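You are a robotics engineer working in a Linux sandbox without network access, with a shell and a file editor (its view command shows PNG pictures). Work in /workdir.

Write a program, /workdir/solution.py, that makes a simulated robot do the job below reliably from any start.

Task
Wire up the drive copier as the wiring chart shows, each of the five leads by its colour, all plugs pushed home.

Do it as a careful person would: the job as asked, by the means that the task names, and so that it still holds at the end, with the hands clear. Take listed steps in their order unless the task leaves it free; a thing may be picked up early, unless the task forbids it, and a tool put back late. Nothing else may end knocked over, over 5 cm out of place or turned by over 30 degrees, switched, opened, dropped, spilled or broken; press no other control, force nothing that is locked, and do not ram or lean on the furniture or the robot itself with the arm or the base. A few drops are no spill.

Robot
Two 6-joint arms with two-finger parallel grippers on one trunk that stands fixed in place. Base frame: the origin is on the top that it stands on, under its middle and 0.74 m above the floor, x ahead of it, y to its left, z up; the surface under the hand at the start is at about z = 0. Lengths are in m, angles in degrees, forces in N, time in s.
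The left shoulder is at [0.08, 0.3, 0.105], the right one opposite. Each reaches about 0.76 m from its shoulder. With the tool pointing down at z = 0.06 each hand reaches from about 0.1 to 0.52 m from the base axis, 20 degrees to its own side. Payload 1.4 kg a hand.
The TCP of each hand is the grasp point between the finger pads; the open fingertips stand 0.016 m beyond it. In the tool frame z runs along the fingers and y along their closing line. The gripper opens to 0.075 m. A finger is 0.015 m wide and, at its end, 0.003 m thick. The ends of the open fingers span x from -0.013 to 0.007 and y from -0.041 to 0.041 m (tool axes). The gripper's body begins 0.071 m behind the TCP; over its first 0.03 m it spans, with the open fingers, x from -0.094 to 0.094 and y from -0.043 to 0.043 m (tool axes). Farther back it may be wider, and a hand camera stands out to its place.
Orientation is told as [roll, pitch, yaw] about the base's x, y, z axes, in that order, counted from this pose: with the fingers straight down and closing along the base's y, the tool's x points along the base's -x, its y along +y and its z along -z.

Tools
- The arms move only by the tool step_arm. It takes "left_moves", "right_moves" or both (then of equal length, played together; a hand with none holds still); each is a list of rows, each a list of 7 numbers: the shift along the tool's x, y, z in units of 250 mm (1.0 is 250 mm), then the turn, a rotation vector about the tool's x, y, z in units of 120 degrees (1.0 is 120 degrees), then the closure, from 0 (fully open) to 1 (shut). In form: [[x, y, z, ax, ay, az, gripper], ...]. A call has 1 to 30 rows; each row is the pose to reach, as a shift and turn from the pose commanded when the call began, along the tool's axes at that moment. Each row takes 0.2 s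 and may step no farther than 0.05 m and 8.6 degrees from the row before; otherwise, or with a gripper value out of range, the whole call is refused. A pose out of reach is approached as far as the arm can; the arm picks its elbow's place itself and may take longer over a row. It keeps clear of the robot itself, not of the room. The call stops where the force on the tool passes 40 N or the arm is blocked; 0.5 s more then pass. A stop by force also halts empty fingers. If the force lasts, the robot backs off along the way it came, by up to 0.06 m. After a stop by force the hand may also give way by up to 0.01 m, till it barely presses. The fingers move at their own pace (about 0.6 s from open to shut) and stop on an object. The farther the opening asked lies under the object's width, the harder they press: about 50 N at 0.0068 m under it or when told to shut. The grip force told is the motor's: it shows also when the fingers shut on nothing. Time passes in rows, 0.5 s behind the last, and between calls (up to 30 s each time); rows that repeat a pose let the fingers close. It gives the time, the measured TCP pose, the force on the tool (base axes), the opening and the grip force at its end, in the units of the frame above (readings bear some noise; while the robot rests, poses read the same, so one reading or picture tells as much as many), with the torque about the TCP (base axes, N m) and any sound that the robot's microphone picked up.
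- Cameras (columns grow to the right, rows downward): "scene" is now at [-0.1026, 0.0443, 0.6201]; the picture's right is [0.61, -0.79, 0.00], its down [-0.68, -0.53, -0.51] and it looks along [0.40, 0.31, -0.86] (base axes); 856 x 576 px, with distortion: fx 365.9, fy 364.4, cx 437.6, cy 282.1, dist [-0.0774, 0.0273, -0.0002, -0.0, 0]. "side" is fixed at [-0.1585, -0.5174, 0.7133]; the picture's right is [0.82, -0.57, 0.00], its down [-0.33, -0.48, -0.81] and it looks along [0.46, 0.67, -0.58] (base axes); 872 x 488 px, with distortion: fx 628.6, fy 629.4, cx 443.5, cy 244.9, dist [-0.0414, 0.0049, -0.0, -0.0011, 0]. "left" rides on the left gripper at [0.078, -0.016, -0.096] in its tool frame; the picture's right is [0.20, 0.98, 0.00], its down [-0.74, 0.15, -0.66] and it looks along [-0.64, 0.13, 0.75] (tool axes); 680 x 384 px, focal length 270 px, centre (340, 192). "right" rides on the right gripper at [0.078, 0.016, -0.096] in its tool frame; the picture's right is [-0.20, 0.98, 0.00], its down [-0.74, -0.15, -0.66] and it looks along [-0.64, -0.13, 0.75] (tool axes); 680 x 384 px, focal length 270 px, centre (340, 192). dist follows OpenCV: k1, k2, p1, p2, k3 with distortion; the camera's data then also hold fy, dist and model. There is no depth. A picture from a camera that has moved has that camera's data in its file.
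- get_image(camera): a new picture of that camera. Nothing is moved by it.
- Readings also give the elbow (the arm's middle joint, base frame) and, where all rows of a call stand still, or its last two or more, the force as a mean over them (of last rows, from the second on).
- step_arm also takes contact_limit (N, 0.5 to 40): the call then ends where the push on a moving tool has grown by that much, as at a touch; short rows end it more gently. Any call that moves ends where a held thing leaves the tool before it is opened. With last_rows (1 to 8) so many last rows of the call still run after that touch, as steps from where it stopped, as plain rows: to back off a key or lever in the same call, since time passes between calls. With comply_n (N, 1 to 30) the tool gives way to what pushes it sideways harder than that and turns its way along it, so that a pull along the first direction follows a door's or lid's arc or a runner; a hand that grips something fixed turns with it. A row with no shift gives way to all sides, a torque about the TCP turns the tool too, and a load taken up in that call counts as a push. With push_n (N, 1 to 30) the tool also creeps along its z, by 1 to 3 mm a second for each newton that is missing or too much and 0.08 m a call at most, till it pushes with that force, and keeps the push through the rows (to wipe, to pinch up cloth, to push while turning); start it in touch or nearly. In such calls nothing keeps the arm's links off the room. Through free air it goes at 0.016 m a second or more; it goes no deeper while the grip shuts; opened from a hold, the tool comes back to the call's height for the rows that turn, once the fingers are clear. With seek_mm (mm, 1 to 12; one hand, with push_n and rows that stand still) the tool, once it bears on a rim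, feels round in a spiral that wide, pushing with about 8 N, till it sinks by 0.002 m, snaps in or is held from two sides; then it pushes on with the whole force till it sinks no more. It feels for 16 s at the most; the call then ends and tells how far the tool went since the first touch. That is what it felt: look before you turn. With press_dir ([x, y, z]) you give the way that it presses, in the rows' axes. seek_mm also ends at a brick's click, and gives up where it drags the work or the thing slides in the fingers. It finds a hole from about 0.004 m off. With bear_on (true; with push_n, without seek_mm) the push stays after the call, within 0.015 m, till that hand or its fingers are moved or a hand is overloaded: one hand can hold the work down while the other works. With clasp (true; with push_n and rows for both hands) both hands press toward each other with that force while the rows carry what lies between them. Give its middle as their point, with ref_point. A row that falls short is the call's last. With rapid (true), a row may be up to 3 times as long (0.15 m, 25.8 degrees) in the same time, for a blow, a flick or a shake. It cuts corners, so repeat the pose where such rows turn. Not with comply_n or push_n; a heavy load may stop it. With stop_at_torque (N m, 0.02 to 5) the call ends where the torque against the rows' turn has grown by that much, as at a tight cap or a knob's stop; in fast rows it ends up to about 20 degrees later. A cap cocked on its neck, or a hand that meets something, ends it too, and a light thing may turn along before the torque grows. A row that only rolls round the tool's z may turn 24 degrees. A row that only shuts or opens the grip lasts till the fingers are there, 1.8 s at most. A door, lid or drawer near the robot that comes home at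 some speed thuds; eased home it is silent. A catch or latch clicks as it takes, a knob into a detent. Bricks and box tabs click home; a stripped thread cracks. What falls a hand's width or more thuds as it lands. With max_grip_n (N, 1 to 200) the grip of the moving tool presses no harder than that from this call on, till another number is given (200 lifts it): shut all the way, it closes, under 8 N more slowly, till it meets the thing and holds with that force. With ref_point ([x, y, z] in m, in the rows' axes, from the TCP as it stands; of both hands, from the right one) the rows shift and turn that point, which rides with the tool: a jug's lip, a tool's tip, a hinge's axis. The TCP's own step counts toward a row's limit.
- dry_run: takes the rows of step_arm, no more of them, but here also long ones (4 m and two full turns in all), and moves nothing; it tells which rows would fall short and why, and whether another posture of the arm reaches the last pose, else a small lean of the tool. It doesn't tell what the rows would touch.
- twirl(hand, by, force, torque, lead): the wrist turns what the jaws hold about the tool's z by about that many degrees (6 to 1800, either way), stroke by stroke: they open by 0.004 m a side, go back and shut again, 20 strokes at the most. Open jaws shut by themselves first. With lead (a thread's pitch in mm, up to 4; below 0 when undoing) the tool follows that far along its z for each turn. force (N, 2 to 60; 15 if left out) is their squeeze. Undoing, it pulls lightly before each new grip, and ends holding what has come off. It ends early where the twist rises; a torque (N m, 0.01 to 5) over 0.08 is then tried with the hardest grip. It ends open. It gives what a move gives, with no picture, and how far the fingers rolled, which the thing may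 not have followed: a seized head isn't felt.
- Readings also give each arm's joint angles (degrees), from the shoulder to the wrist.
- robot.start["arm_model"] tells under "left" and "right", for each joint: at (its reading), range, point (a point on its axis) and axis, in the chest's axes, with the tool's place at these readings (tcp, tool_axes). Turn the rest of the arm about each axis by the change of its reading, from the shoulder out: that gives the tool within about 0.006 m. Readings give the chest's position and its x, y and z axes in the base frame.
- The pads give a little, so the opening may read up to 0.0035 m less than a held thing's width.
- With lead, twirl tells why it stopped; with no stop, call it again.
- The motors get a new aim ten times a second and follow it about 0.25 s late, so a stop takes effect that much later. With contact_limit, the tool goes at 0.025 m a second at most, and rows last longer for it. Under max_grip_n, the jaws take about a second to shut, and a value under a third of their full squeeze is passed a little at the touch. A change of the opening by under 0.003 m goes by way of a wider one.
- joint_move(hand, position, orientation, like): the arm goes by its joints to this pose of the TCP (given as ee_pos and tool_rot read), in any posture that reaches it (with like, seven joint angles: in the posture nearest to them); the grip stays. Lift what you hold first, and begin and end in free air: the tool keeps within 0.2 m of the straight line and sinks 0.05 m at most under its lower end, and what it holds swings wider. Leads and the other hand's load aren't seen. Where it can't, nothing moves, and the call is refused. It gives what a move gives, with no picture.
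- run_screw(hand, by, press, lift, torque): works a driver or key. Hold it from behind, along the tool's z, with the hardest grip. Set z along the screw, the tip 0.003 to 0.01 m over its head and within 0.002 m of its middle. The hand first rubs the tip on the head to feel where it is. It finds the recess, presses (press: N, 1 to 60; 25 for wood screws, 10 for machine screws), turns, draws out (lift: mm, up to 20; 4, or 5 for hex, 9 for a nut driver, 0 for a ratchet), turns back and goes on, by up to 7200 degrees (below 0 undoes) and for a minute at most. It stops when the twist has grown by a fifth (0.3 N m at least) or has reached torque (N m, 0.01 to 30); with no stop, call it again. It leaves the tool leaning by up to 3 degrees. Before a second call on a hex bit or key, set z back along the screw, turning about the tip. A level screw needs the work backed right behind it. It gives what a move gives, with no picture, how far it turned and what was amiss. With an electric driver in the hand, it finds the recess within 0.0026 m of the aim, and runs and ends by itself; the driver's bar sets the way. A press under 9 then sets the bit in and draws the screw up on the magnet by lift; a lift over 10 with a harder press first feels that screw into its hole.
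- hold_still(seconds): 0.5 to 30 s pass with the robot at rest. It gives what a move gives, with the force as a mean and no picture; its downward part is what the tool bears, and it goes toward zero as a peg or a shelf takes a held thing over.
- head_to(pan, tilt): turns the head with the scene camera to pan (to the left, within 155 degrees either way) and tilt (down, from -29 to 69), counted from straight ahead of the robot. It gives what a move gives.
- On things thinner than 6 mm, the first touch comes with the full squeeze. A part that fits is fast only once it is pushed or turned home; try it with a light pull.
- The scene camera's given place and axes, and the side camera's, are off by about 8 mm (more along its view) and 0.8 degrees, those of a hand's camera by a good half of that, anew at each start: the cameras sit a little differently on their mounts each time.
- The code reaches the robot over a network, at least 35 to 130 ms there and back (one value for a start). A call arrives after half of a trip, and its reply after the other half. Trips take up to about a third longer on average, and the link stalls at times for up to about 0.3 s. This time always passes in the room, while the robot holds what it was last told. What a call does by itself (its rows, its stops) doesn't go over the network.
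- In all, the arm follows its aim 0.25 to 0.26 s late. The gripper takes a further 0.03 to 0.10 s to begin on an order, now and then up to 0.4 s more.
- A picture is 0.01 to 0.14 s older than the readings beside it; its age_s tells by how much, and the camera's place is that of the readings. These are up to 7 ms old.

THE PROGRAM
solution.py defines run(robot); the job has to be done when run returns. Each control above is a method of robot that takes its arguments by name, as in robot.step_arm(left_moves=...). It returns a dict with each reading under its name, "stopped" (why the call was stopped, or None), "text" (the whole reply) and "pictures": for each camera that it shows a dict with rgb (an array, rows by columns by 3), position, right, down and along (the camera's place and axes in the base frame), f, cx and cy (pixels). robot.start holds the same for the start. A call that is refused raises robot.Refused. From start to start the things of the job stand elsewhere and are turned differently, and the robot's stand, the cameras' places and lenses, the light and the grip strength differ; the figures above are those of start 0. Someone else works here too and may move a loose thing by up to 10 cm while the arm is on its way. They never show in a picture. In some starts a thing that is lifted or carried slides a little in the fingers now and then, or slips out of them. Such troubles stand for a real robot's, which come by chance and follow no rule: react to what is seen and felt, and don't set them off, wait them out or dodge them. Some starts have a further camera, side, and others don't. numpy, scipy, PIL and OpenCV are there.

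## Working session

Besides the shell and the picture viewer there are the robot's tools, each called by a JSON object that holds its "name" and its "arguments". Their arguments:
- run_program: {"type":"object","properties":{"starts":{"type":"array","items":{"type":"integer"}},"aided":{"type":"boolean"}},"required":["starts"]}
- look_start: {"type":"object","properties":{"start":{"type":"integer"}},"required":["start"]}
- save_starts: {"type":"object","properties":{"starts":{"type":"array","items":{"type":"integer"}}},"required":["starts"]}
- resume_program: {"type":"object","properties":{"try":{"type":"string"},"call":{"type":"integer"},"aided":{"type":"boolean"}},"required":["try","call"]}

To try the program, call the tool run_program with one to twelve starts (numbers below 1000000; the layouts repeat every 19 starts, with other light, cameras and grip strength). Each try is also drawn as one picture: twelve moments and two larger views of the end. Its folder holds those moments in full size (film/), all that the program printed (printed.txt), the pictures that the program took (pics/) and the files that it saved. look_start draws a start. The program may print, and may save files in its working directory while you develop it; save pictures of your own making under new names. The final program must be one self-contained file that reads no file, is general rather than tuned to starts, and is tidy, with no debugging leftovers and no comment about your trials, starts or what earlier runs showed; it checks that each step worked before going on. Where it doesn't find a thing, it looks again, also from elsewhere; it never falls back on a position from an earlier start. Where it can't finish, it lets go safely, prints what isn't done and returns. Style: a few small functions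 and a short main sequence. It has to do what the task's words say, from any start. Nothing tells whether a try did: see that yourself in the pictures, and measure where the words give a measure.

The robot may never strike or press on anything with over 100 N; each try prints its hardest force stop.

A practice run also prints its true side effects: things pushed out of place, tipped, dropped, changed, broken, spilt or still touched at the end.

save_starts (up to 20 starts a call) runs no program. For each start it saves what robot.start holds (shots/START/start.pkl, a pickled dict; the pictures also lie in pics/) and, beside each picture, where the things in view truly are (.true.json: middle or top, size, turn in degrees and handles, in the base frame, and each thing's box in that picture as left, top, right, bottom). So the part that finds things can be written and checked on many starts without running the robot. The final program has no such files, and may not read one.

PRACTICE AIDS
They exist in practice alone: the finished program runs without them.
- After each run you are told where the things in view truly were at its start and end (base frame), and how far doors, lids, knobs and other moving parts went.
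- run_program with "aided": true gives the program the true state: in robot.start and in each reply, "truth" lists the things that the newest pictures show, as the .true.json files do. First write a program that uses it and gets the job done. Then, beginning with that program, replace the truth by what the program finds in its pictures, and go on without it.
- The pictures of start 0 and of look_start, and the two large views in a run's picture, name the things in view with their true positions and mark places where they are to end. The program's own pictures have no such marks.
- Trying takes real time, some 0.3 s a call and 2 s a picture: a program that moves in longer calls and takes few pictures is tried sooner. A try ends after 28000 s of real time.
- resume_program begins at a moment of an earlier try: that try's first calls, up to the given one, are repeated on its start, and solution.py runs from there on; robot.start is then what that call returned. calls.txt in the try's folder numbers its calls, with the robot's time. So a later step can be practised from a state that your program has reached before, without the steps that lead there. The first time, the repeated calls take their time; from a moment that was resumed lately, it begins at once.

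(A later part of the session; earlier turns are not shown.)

```bash
cd /workdir && cat src/d_plugs.py src/f_pick.py
```

```text
# ---------------------------------------------------------------- seeing the plugs

# Each colour's palest and deepest tint: log red/green and log blue/green, less the mat's.
TINTS = {"red": ((0.75, -0.03), (1.6, -0.15)), "yellow": ((0.38, -0.55), (0.5, -1.9)),
         "green": ((0.02, -0.15), (-0.75, -0.55)), "blue": ((0.1, 0.28), (-0.45, 0.68)),
         "black": ((0.22, 0), (0.3, 0)), "mat": ((-0.06, 0), (0.05, 0))}
TABLE = np.dstack(np.broadcast_arrays(np.arange(-0.38, -0.012, 0.002), np.arange(-0.7, 0.07, 0.002)[:, None], 0))
# The edges of a cube: the two faces that meet in each, and points along it.
EDGE_FACES = np.array([np.insert(signs, axis, 0) for axis in range(3) for signs in product((-1, 1), repeat=2)])
EDGE_POINTS = (EDGE_FACES[:, None] + (EDGE_FACES == 0)[:, None] * np.linspace(-0.72, 0.72, 7)[:, None]) / 2
CORE_POINTS = np.array(list(product((-0.35, 0, 0.35), (-0.3, 0.3), (-0.3, 0.3))))
RING = np.array([[np.cos(angle), np.sin(angle), 0] for angle in np.radians(range(0, 360, 10))])
TAIL_POINTS = np.outer(np.arange(-20, -36, -3), [MM, 0, 0])


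def tints(rgb):
    shade = np.log(rgb + np.float32(8))
    return shade[..., ::2] - shade[..., 1:2]


def colour_map(view, colour, mat):
    """How much each pixel looks like a lead of this colour, from 0 to 1."""
    rgb = cv2.GaussianBlur(np.float32(view.rgb), (0, 0), 0.7)
    tint, (pale, deep) = tints(rgb) - mat, np.float32(TINTS[colour])
    nearest = pale + ((tint - pale) @ (deep - pale) / norm(deep - pale) ** 2).clip(0, 1)[..., None] * (deep - pale)
    likeness = 1.5 - norm(tint - nearest, axis=2) / (0.05 + 0.25 * norm(nearest, axis=2))
    if colour == "black":
        shade = np.log(rgb.max(2) + 8)
        likeness = np.minimum(likeness, cv2.morphologyEx(shade, cv2.MORPH_BLACKHAT, np.ones((61, 61))) / 0.35)
    return np.float32(likeness.clip(0, 1))


def motions(vectors):
    frames = np.tile(np.eye(4), (len(vectors), 1, 1))
    frames[:, :3, :3], frames[:, :3, 3] = Rotation.from_rotvec(vectors[:, 3:], degrees=True).as_matrix(), vectors[:, :3] * MM
    return frames


def best_pose(rate, start, spread, pull=0.0, rounds=14):
    """The pose that is rated best, searched within about spread (mm, degrees) of start and pulled toward it."""
    chance = np.random.default_rng(0)
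    free = np.flatnonzero(spread)
    axes = np.diag(spread)[free]
    mean, covariance = np.zeros(len(free)), np.eye(len(free))
    for count in [900] + [250] * rounds:
        trials = chance.multivariate_normal(mean, covariance, count)
        best = trials[np.argsort(pull * (trials ** 2).sum(1) - rate(start @ motions(trials @ axes)))[:25]]
        mean, covariance = best.mean(0), 0.25 * covariance + 0.85 * np.cov(best.T)
    return start @ motion(best[:5].mean(0) @ axes)


class Match:
    """Rates poses of a plug by how well its body fits a view. A held plug's poses are in the hand's frame."""

    def __init__(self, view, colour, mat, held=False):
        self.view, self.size = view, SHAPE[colour][0] - 0.6 * MM
        self.camera = view.mount if held else view.camera
        self.rgb = cv2.GaussianBlur(np.float32(view.rgb), (0, 0), 0.6)
        self.likeness = colour_map(view, colour, mat) * (1 if held else view.unhidden())
        self.in_sight = ~(held & (EDGE_FACES[:, 1] < 0) & (EDGE_FACES[:, 0] >= 0))

    def pixels(self, poses, points):
        placed = points.reshape(-1, 3) @ poses[:, :3, :3].swapaxes(1, 2) + poses[:, None, :3, 3]
        return np.float32(self.view.project(placed, self.camera)).reshape(-1, *points.shape[:-1], 2)

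    @staticmethod
    def read(image, pixels):
        values = cv2.remap(image, pixels.reshape(len(pixels), -1, 2), None, cv2.INTER_LINEAR)
        return values.reshape(pixels.shape[:-1] + image.shape[2:])

    def terms(self, poses):
        """From 0 to 1: how sharp the edges are, and the lead's colour inside the body, around it and behind it."""
        edges, core = self.pixels(poses, EDGE_POINTS * self.size), self.pixels(poses, CORE_POINTS * self.size)
        normals = (edges[:, :, -1] - edges[:, :, 0])[..., ::-1] * np.float32([1, -1])
        lengths = norm(normals, axis=2) + 1e-6
        outward = np.sign((normals * (edges[:, :, 3] - core.mean(1, keepdims=True))).sum(2))
        normals = (normals * (outward / lengths)[..., None])[:, :, None]
        eye = np.einsum("nij,ni->nj", poses[:, :3, :3], self.camera[:3, 3] - poses[:, :3, 3])
        faces_seen = (EDGE_FACES * eye[:, None] > self.size / 2).sum(2) * self.in_sight
        step = norm(self.read(self.rgb, edges + 0.8 * normals) - self.read(self.rgb, edges - 0.8 * normals), axis=3)
        return (np.average((step / (step + 15)).mean(2), 1, lengths * np.choose(faces_seen, [1e-6, 1, 0.5])),
                self.read(self.likeness, core).mean(1),
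                np.average(self.read(self.likeness, edges + 2.5 * normals).mean(2), 1, lengths * (faces_seen == 1) + 1e-6),
                self.read(self.likeness, self.pixels(poses, TAIL_POINTS)).mean(1))

    def rough(self, poses):
        return np.dot([1, 1, -1, 0.5], self.terms(poses))

    def fine(self, poses):
        return np.dot([1, 0.3, -0.3, 0], self.terms(poses))


def spot_plugs(view, colour, sockets):
    """The plugs of this colour that a view shows lying on the table, as (score, pose)."""
    match = Match(view, colour, sockets.mat)
    places = apply(sockets.row, TABLE + [0, 0, SHAPE[colour][0, 2] / 2])
    bulk = ndimage.gaussian_filter(match.read(match.likeness, np.float32(view.project(places))), 2.5)
    bulk *= norm(places - view.camera[:3, 3], axis=2) < 2.3 * view.camera[2, 3]
    peaks = np.nonzero((bulk == ndimage.maximum_filter(bulk, 15)) & (bulk > 0.45))
    ground = colour_map(view, "mat", sockets.mat) - match.likeness
    found = []
    for place in places[peaks][np.argsort(-bulk[peaks])[:12]]:
        if match.read(ground, match.pixels(pose(place)[None], RING * 28 * MM)).mean() < 0.15:
            continue
        plugs = np.array([best_pose(match.rough, pose(place, yaw), [4, 4, 0, 0, 0, 30], rounds=4) for yaw in (0, 90, 180, 270)])
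        plug = best_pose(match.rough, plugs[match.rough(plugs).argmax()], [9, 1.5, 0, 0, 0, 6], rounds=4)
        plug = best_pose(match.fine, plug, [1.5, 1, 0, 0, 0, 4], rounds=5)[None]
        if match.read(view.unhidden(1), match.pixels(plug, EDGE_POINTS * match.size * 1.2)).mean() > 0.97:
            found.append((match.rough(plug)[0] + match.read(ground, match.pixels(plug, RING * 24 * MM)).mean() / 2, plug[0]))
            D.terms.append(np.ravel(match.terms(plug)))  #D
    return found


# ---------------------------------------------------------------- taking a plug

# Where the hand goes to look over the table: x, y and yaw. The first four show nearly all of it.
LOOKOUTS = [pose([x, y, 0.11], yaw, LEAN) for x, y, yaw in (
    (0.2, 0.18, -60), (0.17, 0.14, 20), (0.2, 0.46, 20), (0.26, 0.46, 120), (0.17, 0.46, 40), (0.2, 0.18, -80),
    (0.17, 0.46, -20), (0.23, 0.18, -20), (0.29, 0.54, 70), (0.29, 0.2, -75), (0.23, 0.34, -70))]
GRIP_BACK = 7 * MM  # the fingertips hold a plug this far behind the middle of its body
GRIP_HEIGHT = 3.5 * MM
STRIP = np.outer([30, 20, 10, 0, -10, -20, -35, -55], [MM, 0, 0])  # along a plug and the start of its cable


def loose_plugs(arm, sockets, view, colour, expected=None):
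    """The loose plugs of this colour in a view. One that lies where it is expected need not look as good."""
    found = spot_plugs(view, colour, sockets)
    D.log("spot", colour, [(round(float(s), 2), *(apply(inv(sockets.row), p[:3, 3]) * 1e3 + [400, 620, 0]).round().tolist(), round(heading(p))) for s, p in found if s > 1.3])  #D
    found = [(score + 0.4 * (expected is not None and norm(plug[:3, 3] - expected) < 0.02), plug) for score, plug in found
             if (inv(sockets.row) @ plug)[0, 3] < -15 * MM and any(abs(plug[:2, 3] - arm.points[0, :2]) > ARM_FOOT)]
    return [plug for score, plug in sorted(found, key=lambda each: -each[0])[:2] if score > 1.8]


def nearest(plugs, place):
    return min(plugs, key=lambda plug: norm(plug[:3, 3] - place))


def look_from(arm, sockets, hand):
    travel(arm, sockets, hand)
    return sockets.locate(arm.look())


def find_plug(arm, sockets, colour, place):
    """Look over the table for the loose plug of this colour that is nearest to a place."""
    def awkwardness(lookout):
        x, y, _ = apply(inv(lookout @ pose(pitch=-LEAN)), place)
        return np.hypot(x - 0.03, y) + 0.2 * (x < -0.03) + 0.1 * (x > 0.06 and abs(y) < 0.05)

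    arm.opening, plugs = AJAR, []
    for lookout in sorted(LOOKOUTS, key=awkwardness):
        plugs += loose_plugs(arm, sockets, look_from(arm, sockets, lookout), colour)
        if any(norm(plug[:3, 3] - place) < 0.18 for plug in plugs):
            break
    if not plugs:
        raise Trouble(f"no loose {colour} plug is in sight")
    return nearest(plugs, place)


def hold_on(plug):
    return pose([*plug[:2, 3], GRIP_HEIGHT], heading(plug)) @ pose([-GRIP_BACK, 0, 0])


def plan_grasp(arm, sockets, plug):
    """The hand's pose on a plug: leaning and from behind, as the sockets need it, or else in any way that has room.
    Also gives the plug's pose once the shutting fingers have turned it square to them."""
    for flip, roll, pitch, turn in product((0, 180), (0, -12, 12), (0, -6, 18, 35, 50), (0, 10, -10, 20, -20)):
        skew = pose([0, 0, abs(roll) / 15 * MM], turn, roll=roll)
        hand = hold_on(plug) @ skew @ pose(yaw=flip) @ pose([-pitch / 7 * MM, 0, 0], pitch=pitch)
        if has_room(arm, sockets, hand):
            D.log("grasp", flip, pitch, turn, roll)  #D
            return hand, plug @ skew
    raise OutOfReach("the plug is out of reach")


def lower(arm, hand):
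    """Bring the hand down to a pose, ever more slowly."""
    arm.move(*(raised(hand, height * MM) for height in (25, 14, 10, 7, 4, 2, 0)), stride=10)


def grasp(arm, colour, hand, plug):
    """Lower the open fingers round a plug and shut them."""
    lower(arm, hand)
    arm.settle(hand, [1.5, 1.5, 0.7], tries=3)
    D.log("at", difference(hand, arm.hand), D.tr(colour))  #D
    opening = arm.grip(0)
    D.log("gripped", (SHAPE[colour][0, 1] - opening) * 1e3)  #D
    if opening > 7 * MM:
        arm.held = inv(arm.hand) @ plug
        arm.held[1, 3] = 0
    if not 0 < SHAPE[colour][0, 1] - opening < 2.7 * MM:
        arm.look()  #D
        raise Trouble("the fingers did not close squarely on the plug")


def pick(arm, sockets, colour, plug):
    """Grasp a loose plug, and draw it back from under any cable that lies across it."""
    for _ in range(4):
        hand, squared = plan_grasp(arm, sockets, plug)
        arm.opening = SHAPE[colour][0, 1] + (7 + norm(difference(plug, squared)) / 4) * MM
        ahead = raised(hand @ pose([max(0, angles(hand)[1] - 15) * MM, 0, max(0, angles(hand)[1] - 15) * MM]), HOVER)
        view = look_from(arm, sockets, ahead if has_room(arm, sockets, ahead) else raised(hand, HOVER))
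        plugs = loose_plugs(arm, sockets, view, colour, plug[:3, 3])
        if not plugs:
            raise Trouble("the plug is no longer there")
        expected, plug = plug, nearest(plugs, plug[:3, 3])
        if abs(difference(expected, plug)).max() < 15:
            break
    else:
        raise Trouble("the plug is not where it seemed to be")
    hand, squared = plan_grasp(arm, sockets, plug)
    if norm(difference(arm.hand, hand)[3:]) > 25:
        travel(arm, sockets, raised(hand, HOVER))
    grasp(arm, colour, hand, squared)
    way = [raised(hand, 9 * MM), pose([0, 0, 0.018] - plug[:3, 0] * 0.035) @ hand]
    arm.move(*(way if has_room(arm, sockets, way[1]) else way[:1]), stride=7)


def release(arm):
    arm.held = None
    arm.grip(min(arm.reply["left_opening"], 0.02) + 9 * MM)
    arm.move(raised(arm.hand, 0.02), raised(arm.hand, 0.05), stride=12)


def lay_near(arm, sockets, colour, spot):
    """Lay the held plug on a bare strip of the mat near a pose, where it can be grasped from behind. Gives its pose."""
    view = look_from(arm, sockets, pose([*spot[:2, 3], 0.08], np.clip(heading(spot @ inv(arm.held)), -90, 45), 25))
    bare = Match.read(colour_map(view, "mat", sockets.mat), np.float32(view.project(apply(sockets.row, TABLE)))) > 0.3
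    seen = view.sample(apply(sockets.row, TABLE))[1]
    clearance = np.minimum(ndimage.distance_transform_edt(bare | ~seen, 2), np.where(seen, 20, 10))
    shifts = np.array(list(product(range(-60, 61, 12), range(-60, 61, 12), [0], [0], [0], range(-60, 61, 20))))
    plugs = pose([*spot[:2, 3], SHAPE[colour][0, 2] / 2 + MM], heading(spot)) @ motions(shifts)
    strips = np.array([apply(inv(sockets.row) @ plug, STRIP) for plug in plugs])
    merit = values_at(clearance, (strips - TABLE[0, 0])[..., :2] / (2 * MM)).mean(1) - norm(shifts, axis=1) / 20
    for plug in plugs[np.argsort(-merit)[:150]]:
        hand = plug @ inv(arm.held)
        if all(has_room(arm, sockets, each) for each in (*(hold_on(plug) @ pose([x, 0, 0]) for x in (0.03, -0.01)), hand)):
            D.log("set down", apply(inv(sockets.row), plug[:3, 3]) * 1e3 + [400, 620, 0], heading(plug), merit.max())  #D
            travel(arm, sockets, raised(hand, HOVER))
            lower(arm, hand)
            release(arm)
            return plug
    raise Trouble("there is no room to lay the plug down")


def set_down(arm, sockets, colour):
    """Lay the held plug down toward the lane, turned somewhat toward the boxes. Gives its pose there."""
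    plug = inv(sockets.row) @ arm.hand @ arm.held
    x, y = np.clip(LANE, plug[0, 3] - 0.08, plug[0, 3] + 0.08), np.clip(plug[1, 3], -0.5, -0.08)
    return lay_near(arm, sockets, colour, sockets.row @ pose([x, y, 0], 0.6 * heading(plug)))


def take(arm, sockets, colour, plug):
    """Grasp a plug so that it can be plugged in, moving it first if need be."""
    for _ in range(3):
        pick(arm, sockets, colour, plug)
        if abs(angles(arm.held)).max() < 8:
            return
        plug = set_down(arm, sockets, colour)
    raise Trouble("the plug cannot be grasped from behind")


def draw_out(arm, sockets, _):
    """Pull a loose lead by its right plug until its left plug is out from under the leads on the left."""
    arm.move(raised(arm.hand, 0.04), sockets.row @ pose([LANE, -0.67, 0.08], -90) @ inv(arm.held))


def lay_aside(arm, sockets, index):
    """Pull a loose lead by its right plug out of the way of the leads on the left."""
    spot = sockets.row @ pose([-0.18, -0.64, 0.007], -90)
    arm.move(raised(arm.hand, 0.03), raised(spot @ inv(arm.held), HOVER))
    lay_near(arm, sockets, CHART[index], spot)
```

```bash
cd /workdir && cat src/g_insert.py src/z_main.py; ls runs/031_start1905/pics | wc -l; ls runs/031_start1905/pics | head -20; ls runs/031_start1905
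```

```text
# ---------------------------------------------------------------- plugging in

STANDOFF = 13 * MM
ACROSS = np.array([0, MM, MM])


def tip_of(colour):
    body, nose = SHAPE[colour][:, 0]
    return pose([body / 2 + nose, 0, 0])


def entry(arm, sockets, index):
    """A socket's mouth, tilted as far as the wrist needs to keep off the wall."""
    mouths = [sockets.mouth(index) @ pose(yaw=tilt / 2, roll=tilt) for tilt in np.arange(0, 5.1, 0.5)]
    return next((mouth for mouth in mouths if past_wall(arm, sockets, mouth @ pose([-0.042, 0, 0])) < -MM), mouths[-1])


def sight_hold(arm, sockets, colour, views, spread):
    """The plug's pose in the hand, as these views show it."""
    if views[-1].opening < SHAPE[colour][0, 1] - 4 * MM:
        raise Trouble("the plug has slipped out")
    matches = [Match(view, colour, sockets.mat, held=True) for view in views]
    seen = best_pose(lambda poses: np.mean([match.fine(poses) for match in matches], 0), arm.held, spread, pull=0.004)
    D.log("held" if len(views) == 1 else "hold", difference(arm.held, seen), D.tr(colour))  #D
    return seen


def sight_tip(arm, sockets, colour):
    """The pose of the held plug's tip, counted from the hand's pose as it reads."""
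    view = sockets.locate(arm.look())
    return inv(arm.hand) @ view.hand @ sight_hold(arm, sockets, colour, [view], [1.5, 0.3, 1, 0, 1.5, 0]) @ tip_of(colour)


def present(arm, sockets, index):
    """Bring the held plug before its socket, and see how it lies in the fingers, against the mat and the box."""
    colour, mouth = CHART[index], entry(arm, sockets, index)
    stations = (sockets.mouth(max(index, 1)) @ pose([-0.1, 0, 0.025], pitch=25),
                mouth @ pose([-2 * STANDOFF, 0, 0]) @ inv(arm.held @ tip_of(colour)))
    views = [look_from(arm, sockets, hand) for hand in stations]
    D.state(arm=arm, sockets=sockets, held=arm.held, index=index)  #D
    arm.held = sight_hold(arm, sockets, colour, views, [3, 0.3, 2, 0, 8, 0])
    if not -8 < angles(arm.held)[1] < 12 or arm.held[0, 3] < -MM:
        raise Trouble("the plug has slid in the fingers")
    return mouth


def push(arm, mouth, tip, depth, force):
    """Push the held plug into a socket, and ease off again."""
    arm.press(mouth @ pose([depth, 0, 0]) @ inv(tip), mouth[:3, 3], mouth[:3, 0],
              [*np.linspace(8, force, 5), force, force / 2, 3, 1])


def approach(arm, target, tip, aim):
    """Bring the tip up to a socket from straight behind, and correct the aim for any miss. Gives the pose to retire to."""
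    for _ in range(5):
        back, front = (target @ pose(aim - [gap, 0, 0]) @ inv(tip) for gap in (STANDOFF, 0))
        arm.move(back, front, stride=6)
        miss = difference(target, arm.hand @ tip)[:3]
        aim[:] = np.clip(aim - 0.5 * miss * ACROSS, -4 * MM, 4 * MM)
        D.log("approach", miss, aim * 1e3)  #D
        if not 1.5 < norm(miss[1:]) < 10:
            break
    if norm(miss[1:]) > 4:
        raise Trouble("something holds the hand back")
    return back


def try_socket(arm, sockets, colour, target, tip):
    """Press the tip lightly on a socket and, if it goes in, push until the plug snaps home. Gives the tip's pose as seen."""
    arm.snapped = False
    arm.press(target @ pose([MM, 0, 0]) @ inv(tip), target[:3, 3], target[:3, 0], [2, 5, 8, 11])
    for force, least_depth in ((18, -1.5), (25, 2)):
        seen = arm.hand @ sight_tip(arm, sockets, colour)
        depth, *aside = difference(target, seen)[:3]
        D.log("pressed", difference(target, arm.hand @ tip)[:3], "seen", difference(target, seen))  #D
        if arm.snapped or depth - norm(aside) < least_depth:
            break
        push(arm, target, tip, SHAPE[colour][1, 0], force)
        D.log("pushed", force, arm.snapped, difference(target, arm.hand @ tip)[:3])  #D
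        if arm.snapped:
            break
    return seen


def plug_in(arm, sockets, index):
    """Push the held plug home in its socket and let it go. Where it catches on the rim, try a little to the other side."""
    colour, mouth = CHART[index], present(arm, sockets, index)
    aim, shift = np.zeros(3), np.zeros(3)
    for height in (0, 0, 0, -1.3, 1.3, -2.5, 2.5):
        tip = sight_tip(arm, sockets, colour)
        tip[:3, :3] = motion(0.7 * difference(np.eye(4), tip))[:3, :3]
        target = raised(mouth @ pose(shift), height * MM)
        back = approach(arm, target, tip, aim)
        seen = try_socket(arm, sockets, colour, target, tip)
        if arm.snapped:
            release(arm)
            return
        shift = np.clip(shift - 0.35 * difference(mouth, seen)[:3] * ACROSS, -1.8 * MM, 1.8 * MM)
        arm.move(back, stride=12)
    raise Trouble("the plug does not go into its socket")


def sight_plug(arm, sockets, index):
    """The pose of the plug in a socket, or None if there is none."""
    colour, arm.opening = CHART[index], AJAR
    above = sockets.mouth(max(index, 1)) @ pose([-0.035, 0, 0.05], pitch=15)
    match = Match(look_from(arm, sockets, above), colour, sockets.mat)
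    start = sockets.mouth(index) @ pose([-SHAPE[colour][0, 0] / 2 - 2 * MM, 0, 0])
    plug = best_pose(match.rough, start, [3, 0.3, 0.3, 20 if SHAPE[colour] is POWER else 2, 2, 1.5], pull=0.004)
    plug = best_pose(match.fine, plug, [1.5, 0.2, 0.2, 3, 1, 1], pull=0.004)
    edges, core, _, cable = match.terms(plug[None])
    D.log("inspect", index, difference(start, plug) - [2, 0, 0, 0, 0, 0], edges, core, cable)  #D
    return plug if core > 0.8 and edges + core + cable > 1.7 and difference(start, plug)[0] < 5 else None


def make_fast(arm, sockets, index):
    """Look at a socket, and push its plug home if it stands out. Tells whether the plug is home."""
    colour, mouth = CHART[index], entry(arm, sockets, index)
    (length, width, height), (depth, _, _) = SHAPE[colour]
    for pushes_left in (2, 1, 0):
        plug = sight_plug(arm, sockets, index)
        if plug is None:
            return False
        middle = (inv(mouth) @ plug)[0, 3]
        if middle + length / 2 > -2.3 * MM:
            return True
        if pushes_left:
            D.log("NOTE push again", index)  #D
            hand = mouth @ pose([middle - GRIP_BACK, 0, GRIP_HEIGHT - MM - height / 2])
            arm.opening = width + 9 * MM
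            travel(arm, sockets, raised(hand, 0.03))
            grasp(arm, colour, hand, mouth @ pose([middle, 0, 0]))
            push(arm, mouth, arm.held @ tip_of(colour), depth, 22)
            release(arm)
    return False


# ---------------------------------------------------------------- the job

def survey(arm, sockets):
    """For each socket, where the plug for it lies: of a lead's two plugs, the left one goes into the left socket."""
    seen = {colour: [] for colour in SHAPE}
    for lookout in LOOKOUTS:
        view = look_from(arm, sockets, lookout)
        for colour, places in seen.items():
            places += [plug[:3, 3] for plug in loose_plugs(arm, sockets, view, colour)]
            places.sort(key=lambda place: -place[1])
        if all(places and norm(places[0] - places[-1]) > LEAD_LENGTH * 0.8 for places in seen.values()):
            break
    middle = apply(sockets.row, [LANE, HOLES[:, 1].mean(), 0])
    return np.array([(seen[colour] or [middle])[-CHART[:index].count(colour)] for index, colour in enumerate(CHART)])


def leads_in_order(sockets, places):
    """Each lead's sockets. The leads on the left come first, and on either side those that lie nearest to the boxes."""
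    x = apply(inv(sockets.row), places)[:, 0]
    leads = [[index for index, each in enumerate(CHART) if each == colour] for colour in SHAPE]
    leads.sort(key=lambda ends: (SOCKET_SPACING[ends[0]] > SOCKET_SPACING[-1] / 2, -x[ends].mean()))
    if cross(places[leads[1]], places[leads[2]]):  # the inner one could drag the outer one in among the plugged leads
        leads[1], leads[2] = leads[2], leads[1]
    return leads


def ends_in_order(sockets, places, left, right):
    """The left end first, unless that would drag the right one and the left one has room to give way."""
    drags = norm(places[right] - sockets.mouth(left)[:3, 3]) > 0.42
    return [right, left] if drags and apply(inv(sockets.row), places[left])[1] < -0.03 else [left, right]


def let_go(arm, sockets, colour):
    """After a mishap, lay down what the hand holds and lift it clear."""
    with suppress(Trouble):
        if arm.held is not None and arm.reply["left_opening"] > 3 * MM:
            arm.move(arm.hand @ pose([-STANDOFF, 0, 0] if arm.hand[2, 3] > 0.012 else [0, 0, 0.01]), stride=7)
            set_down(arm, sockets, colour)
    with suppress(Trouble):
        if arm.held is not None or arm.hand[2, 3] < HOVER - 0.02:
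            release(arm)


def is_home(arm, sockets, index):
    try:
        return make_fast(arm, sockets, index)
    except Trouble:
        D.log("TROUBLE", sys.exc_info()[1])  #D
        let_go(arm, sockets, CHART[index])
        return False


def handle(arm, sockets, index, place, *steps):
    """Take the plug for a socket from near a place, and do these steps with it. Tries again after a mishap."""
    colour = CHART[index]
    for _ in range(5):
        D.log("=========", index, colour, arm.lag, arm.sag)  #D
        D.state(arm=arm, sockets=sockets, index=index, place=place)  #D
        try:
            take(arm, sockets, colour, find_plug(arm, sockets, colour, place))
            for step in steps:
                step(arm, sockets, index)
            return
        except Trouble as trouble:
            D.log("TROUBLE", trouble)  #D
            at_plug = arm.held is not None or arm.hand[2, 3] < HOVER + 0.02
            let_go(arm, sockets, colour)
            place = arm.hand[:3, 3] if at_plug else place
            if is_home(arm, sockets, index) or "in sight" in str(trouble):
                return


def wire_up(arm, sockets, places):
    """Plug in all leads. Those on the right are first drawn to their side, so that no loop hooks into a far one."""
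    *left_leads, (near_left, near_right), (far_left, far_right) = leads_in_order(sockets, places)
    for left, right in left_leads:
        for index in ends_in_order(sockets, places, left, right):
            handle(arm, sockets, index, places[index], plug_in)
    handle(arm, sockets, far_right, places[far_right], lay_aside)
    handle(arm, sockets, near_right, places[near_right], draw_out, plug_in)
    places[[near_left, far_left, far_right]] = apply(sockets.row, [[-0.08, -0.28, 0], [-0.15, -0.25, 0], [-0.18, -0.6, 0]])
    for index in (near_left, far_left, far_right):
        handle(arm, sockets, index, places[index], plug_in)


def run(robot):
    arm = Arm(robot)
    undone = range(len(CHART))
    try:
        sockets = get_bearings(arm)
        places = survey(arm, sockets)
        wire_up(arm, sockets, places)
        for mends_left in (2, 1, 0):
            undone = [index for index in range(len(CHART)) if not is_home(arm, sockets, index)]
            if not undone or not mends_left:
                break
            for index in undone:
                handle(arm, sockets, index, places[index], plug_in)
        travel(arm, sockets, sockets.row @ pose([LANE - 0.03, -0.3, 0.12], 0, 25))
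    except Trouble as trouble:
        print(f"Stopped: {trouble}")
    for index in undone:
        print(f"Not done: the {CHART[index]} plug is not home in socket {index + 1} from the left.")
584
000_left.json
000_left.png
000_right.json
000_right.png
000_scene.json
000_scene.png
000_side.json
000_side.png
003_left.json
003_left.png
005_left.json
005_left.png
008_left.json
008_left.png
010_left.json
010_left.png
011_left.json
011_left.png
014_left.json
014_left.png
calls.txt
film
film.png
pics
printed.txt
solution.py
```

```bash
cd /workdir && ls runs/031_start1905/pics/*_left.png | sed 's/.*\///; s/_left.png//' | sort -n | tr '\n' ' '; echo; head -5 runs/031_start1905/calls.txt | cut -c1-200; cat dev/mv.py; ls runs/031_start1905/film
```

```text
000 003 005 008 010 011 014 016 018 021 023 025 028 030 033 036 040 045 049 052 056 062 074 089 095 100 106 117 120 125 138 141 147 156 215 321 325 330 335 341 346 349 353 358 363 369 374 377 380 386 391 396 401 405 408 413 422 425 426 429 436 441 453 456 457 462 468 473 481 484 485 488 491 497 513 516 526 537 540 541 544 551 556 568 571 572 575 577 579 584 590 595 605 616 619 624 633 636 640 652 655 660 670 682 685 690 698 709 713 718 728 739 742 748 757 768 771 774 780 791 794 795 800 802 805 809 811 814 817 819 822 829 832 835 838 840 843 850 852 855 860 862 871 882 885 890 898 909 912 917 926 938 941 946 953 964 967 972 981 992 995 1000 1009 1012 1013 1018 1027 1032 1041 1044 1045 1048 1055 1058 1061 1064 1067 1070 1073 1076 1079 1082 1085 1088 1091 1094 1097 1100 1103 1106 1110 1113 1116 1121 1130 1133 1134 1140 1146 1151 1156 1162 1167 1170 1173 1178 1183 1188 1193 1196 1199 1204 1209 1214 1219 1222 1225 1231 1236 1241 1246 1249 1252 1255 1258 1261 1266 1271 1276 1281 1284 1287 1292 1302 1305 1306 1309 1315 1318 1321 1324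 1327 1330 1333 1336 1339 1342 1345 1350 1355 1360 1365 1377 1380 1385 1388 1393 1398 1403 1408 1411 1414 1419 1424 1429 1434 1437 1440 1445 1450 1462 1465 1469 1480 1483 1488 1493 1501 1512 1515 1518 1521 1524 1527 1530 1533 1536 1539 1543 
1 2.5 s step_arm
2 3.4 s joint_move
3 3.5 s get_image
4 4.9 s step_arm
5 5.0 s get_image
from t import *
# mv.py cols half run:view ...
cols=int(sys.argv[1]); h=int(sys.argv[2]); ims=[]
for a in sys.argv[3:]:
    run,n=a.split(':'); v=V(run.replace('_','_start'),int(n)); im=up(v.rgb)
    if h:
        c=np.int32([679,383]-v.project([[0,0,0]],v.mount)[0])
        im=cv2.resize(im[max(c[1]-h*3//4,0):c[1]+h*3//4,c[0]-h:c[0]+h],(320,240),interpolation=cv2.INTER_CUBIC); im=np.uint8((im/255.)**.7*255)
    elif cols>2: im=cv2.resize(im,(453,256),interpolation=cv2.INTER_AREA)
    ims.append(im)
show(ims,cols,None,sys.argv[3:])
00_0s.png
01_45s.png
02_89s.png
03_142s.png
04_227s.png
05_356s.png
06_488s.png
07_640s.png
08_788s.png
09_970s.png
10_1196s.png
11_1400s.png
```

```bash
cd /workdir && cat > dev/pv.py <<'E'
import sys,cv2,numpy as np
# pv.py run cols scale pics...
run=sys.argv[1]; cols=int(sys.argv[2]); s=float(sys.argv[3]); ims=[]
for n in sys.argv[4:]:
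    im=cv2.imread(f'/workdir/runs/{run}/pics/{int(n):03d}_left.png')[::-1,::-1]
    im=np.uint8((im/255.)**.75*255)
    im=cv2.resize(im,None,fx=s,fy=s,interpolation=cv2.INTER_AREA if s<1 else cv2.INTER_CUBIC)
    cv2.putText(im,n,(4,16),0,.55,(255,255,255),2); ims.append(im)
while len(ims)%cols: ims.append(ims[0]*0)
cv2.imwrite('/workdir/view/a.png',np.vstack([np.hstack(ims[i:i+cols]) for i in range(0,len(ims),cols)]))
E
python3 dev/pv.py 031_start1905 3 .66 374 377 380 386 422 425 429 453 456 462 481 488
```

```text
(no output)
```

View /workdir/view/a.png

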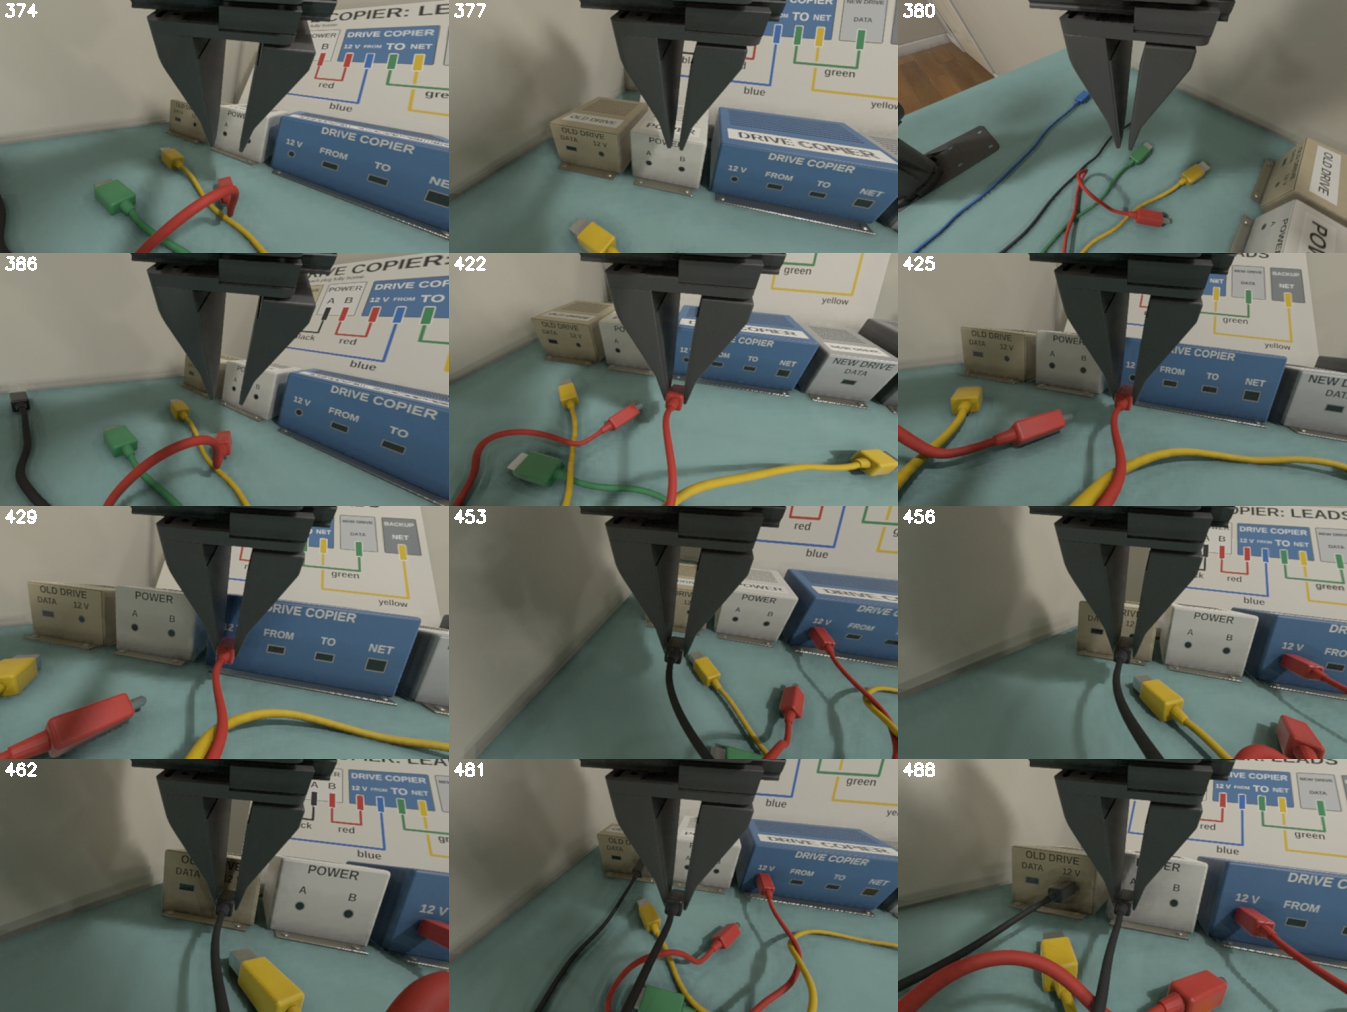

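```bash
cd /workdir && python3 dev/pv.py 031_start1905 3 .66 52 56 62 74 89 95 106 117 125 138 147 156 215 321 330; awk '{print $4}' runs/031_start1905/calls.txt | head -420 | uniq -c | tr '\n' ';' | tr -s ' ' | sed 's/step_arm/s/g; s/dry_run/d/g; s/get_image/IMG/g'
```

```text
 1 s; 1 joint_move; 1 IMG; 1 s; 1 IMG; 1 s; 1 IMG; 1 s; 2 IMG; 1 s; 1 IMG; 1 s; 1 IMG; 1 s; 1 IMG; 1 s; 1 IMG; 1 s; 1 IMG; 1 s; 1 IMG; 1 s; 1 IMG; 1 s; 1 IMG; 1 s; 1 IMG; 1 d; 1 s; 1 IMG; 1 d; 1 s; 1 IMG; 1 d; 1 s; 1 IMG; 1 d; 1 s; 1 IMG; 1 d; 1 s; 1 IMG; 1 d; 1 s; 1 IMG; 3 d; 1 s; 1 IMG; 1 d; 6 s; 1 d; 1 s; 1 IMG; 4 d; 4 s; 3 d; 1 s; 1 IMG; 3 d; 1 s; 1 IMG; 3 d; 1 s; 1 IMG; 3 d; 1 s; 1 IMG; 1 d; 3 s; 1 d; 1 s; 1 d; 1 s; 1 IMG; 1 d; 1 s; 1 IMG; 1 s; 1 d; 1 s; 1 IMG; 4 d; 4 s; 1 d; 1 s; 1 IMG; 1 d; 1 s; 1 IMG; 3 d; 1 s; 1 IMG; 1 d; 2 s; 1 d; 1 s; 1 d; 1 s; 1 IMG; 54 d; 1 s; 1 d; 1 s; 1 IMG; 99 d; 2 s; 1 d; 1 s; 1 IMG; 1 d; 1 s; 1 IMG; 3 d; 1 s; 1 IMG; 3 d; 1 s; 1 IMG; 3 d; 1 s; 1 IMG; 3 d; 1 s; 1 IMG; 1 d; 1 s; 1 IMG; 1 d; 1 s; 1 IMG; 3 d; 1 s; 1 IMG; 3 d; 1 s; 1 IMG; 3 d; 1 s; 1 IMG; 3 d; 1 s; 1 IMG; 1 d; 1 s; 1 IMG; 1 d; 1 s; 1 IMG; 3 d; 1 s; 1 IMG; 3 d; 1 s; 1 IMG; 3 d; 1 s; 1 IMG; 3 d; 1 s; 1 IMG; 1 d; 1 s; 1 IMG; 1 d; 1 s; 1 IMG; 3 d; 1 s; 1 IMG; 1 d; 2 s; 1 d; 1 s; 1 d; 1 s; 1 IMG; 1 d; 1 s; 2 IMG; 2 s; 1 IMG; 3 s; 1 d; 1 s; 1 IMG; 3 d; 1 s; 1 IMG; 1 d; 5 s; 1 d; 1 s; 1 d; 1 s; 1 IMG; 1 d; 1 s; 1 IMG;
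```

View /workdir/view/a.png

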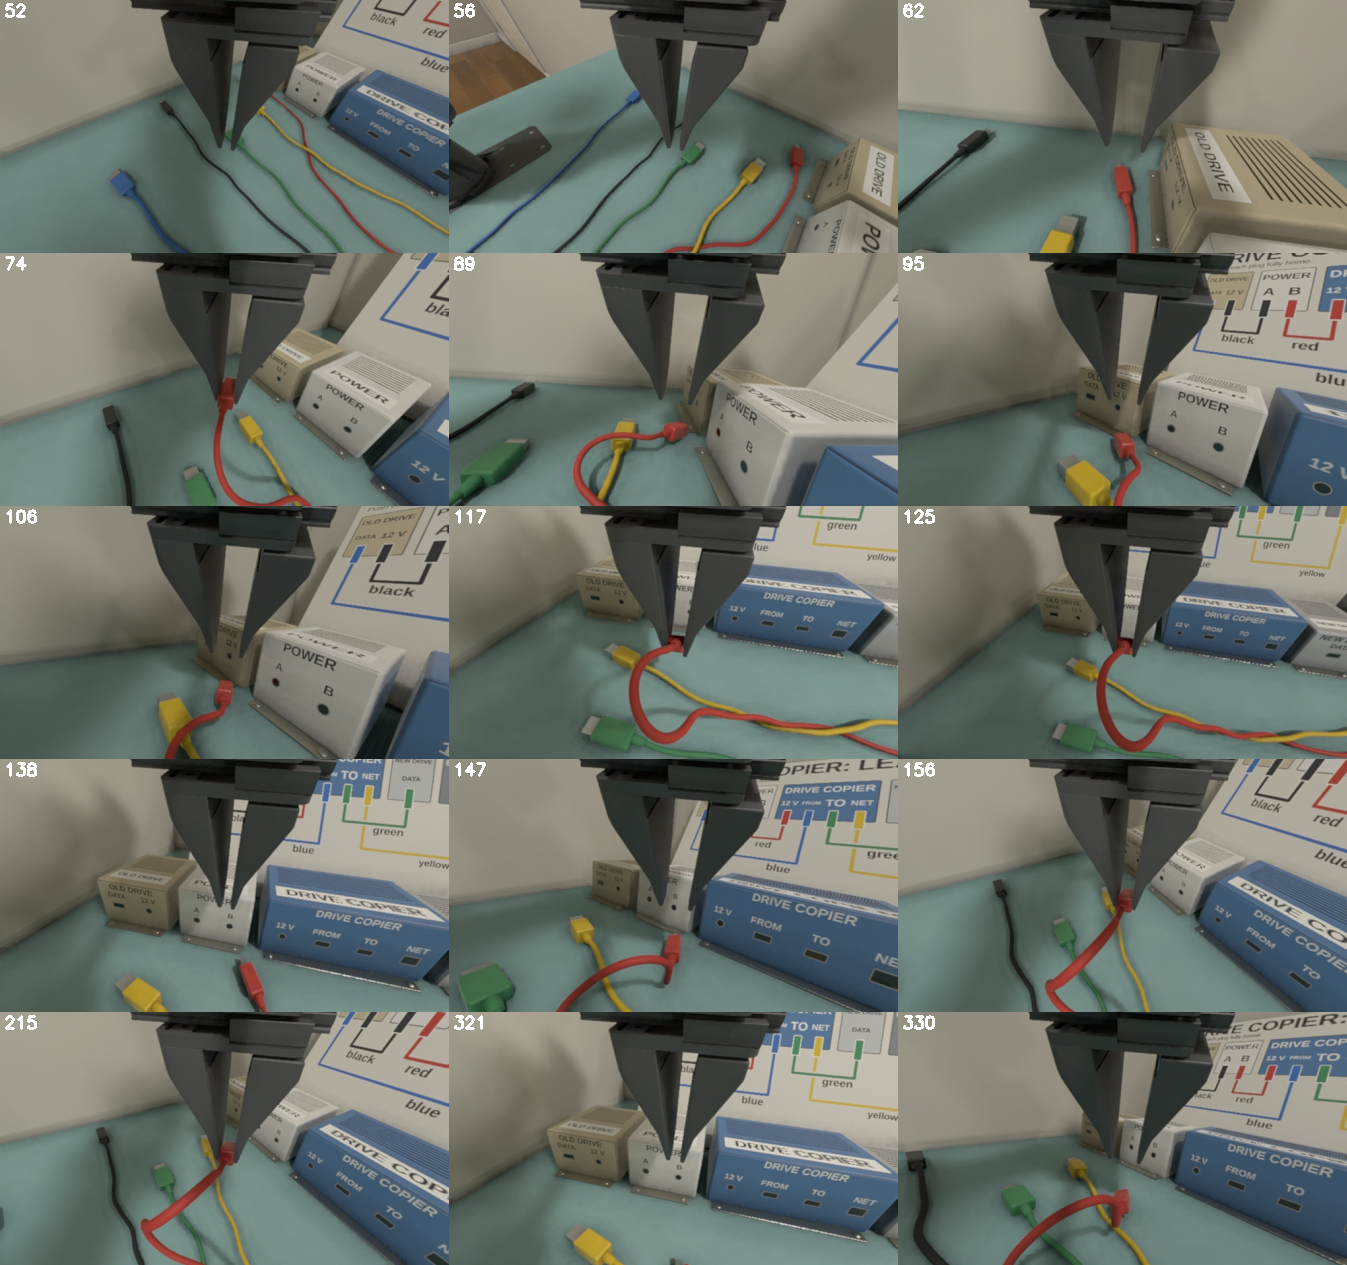

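```bash
cd /workdir && for r in runs/02[6-9]_*; do s=${r##*start}; echo "$r L$((s%19)): $(grep -E '=========|grasp|set down|TROUBLE' $r/printed.txt | sed -E 's/^[0-9 .:]*//' | awk '/=====/{cur=$0; sub(/\[.*/,"",cur); sub(/.*========= /,"",cur); next} /grasp 0 0 0 0/{next} {l=$0; sub(/.*\] /,"",l); printf "%s| %s; ", cur, $0}' | cut -c1-420)"; done; cat dev/sum.py; cat dev/lg.sh
```

```text
runs/026_start20 L1: 
runs/026_start25 L6: 
runs/026_start29 L10: 
runs/026_start31 L12: 
runs/026_start38 L0: 
runs/026_start39 L1: 
runs/026_start43 L5: 
runs/026_start46 L8: 
runs/027_start37 L18: 
runs/027_start40 L2: 
runs/027_start41 L3: 
runs/027_start42 L4: 
runs/027_start45 L7: 
runs/027_start47 L9: 
runs/027_start49 L11: 
runs/027_start51 L13: 
runs/027_start52 L14: 
runs/027_start53 L15: 
runs/027_start54 L16: 
runs/027_start55 L17: 
runs/028_start47 L9: 
runs/028_start57 L0: 
runs/028_start58 L1: 
runs/028_start65 L8: 
runs/028_start74 L17: 
runs/028_start77 L1: 
runs/029_start58 L1: 
runs/029_start61 L4: 
runs/029_start65 L8: 
runs/029_start77 L1: 
import sys,glob,re
N=int(sys.argv[2]) if len(sys.argv)>2 else 8
for run in sorted(glob.glob(f'/workdir/runs/{sys.argv[1]}'),key=lambda s:(s.split('_start')[0],int(s.split('start')[-1]))):
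    o=''; notes=[]; lasthp=None
    for l in open(run+'/log.txt'):
        m=re.match(r'\[(\d+)s c(\d+) v(-?\d+)\] (\S+) ?(.*)',l)
        if not m: continue
        t,c,v,k,r=m.groups()
        if k.startswith('===='): o+=' |'+r.split()[0]+':'; cur=r.split()[0]; first=True
        elif k=='approach': o+='a'
        elif k=='pressed': o+='p'
        elif k=='pushed': o+='H' if 'True' in r else 'h'
        elif k=='gripped': o+='G'
        elif k=='set': o+='D'
        elif k=='TROUBLE': o+='!'; notes.append(f'   {cur} c{c} v{v} {r[:90]}')
        elif k=='!!':
            items=[x.replace('left hand out of reach, approached as far as the arm can: ','')[:75] for x in eval(r) if x!='heard: snap' and 'was blocked' not in x]
            hp=[x for x in items if x.startswith('hardest press')]
            items=[x for x in items if not x.startswith('hardest press') or x!=lasthp]
            if hp: lasthp=hp[0]
            if items: notes.append(f'   c{c} v{v} {str(items)[:120]}')
        elif k in('REFUSED','NOTE'): notes.append(f'   c{c} v{v} {k} {r[:130]}')
    print(run.split('/')[-1],f'{t}s c{c}',o,open(run+'/final.txt').read().replace(' ','') if glob.glob(run+'/final.txt') else ''); print(*notes[:N],sep='\n') if notes[:N] else 0
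    if len(notes)>N: print('   ...',len(notes)-N,'more')
    pr=open(run+'/printed.txt').read().strip()
    if pr: print('   >>',pr[-200:])
#!/bin/bash
# lg.sh run c0 c1 [exclude]
awk -v a=$2 -v b=$3 '{c=substr($2,2)+0; if(c>=a&&c<=b)print}' /workdir/runs/$1/log.txt | grep -v -E "${4:-locate|STATE}" | sed -E 's/^\[[0-9]+s /[/; s/ +/ /g' | cut -c1-170
```

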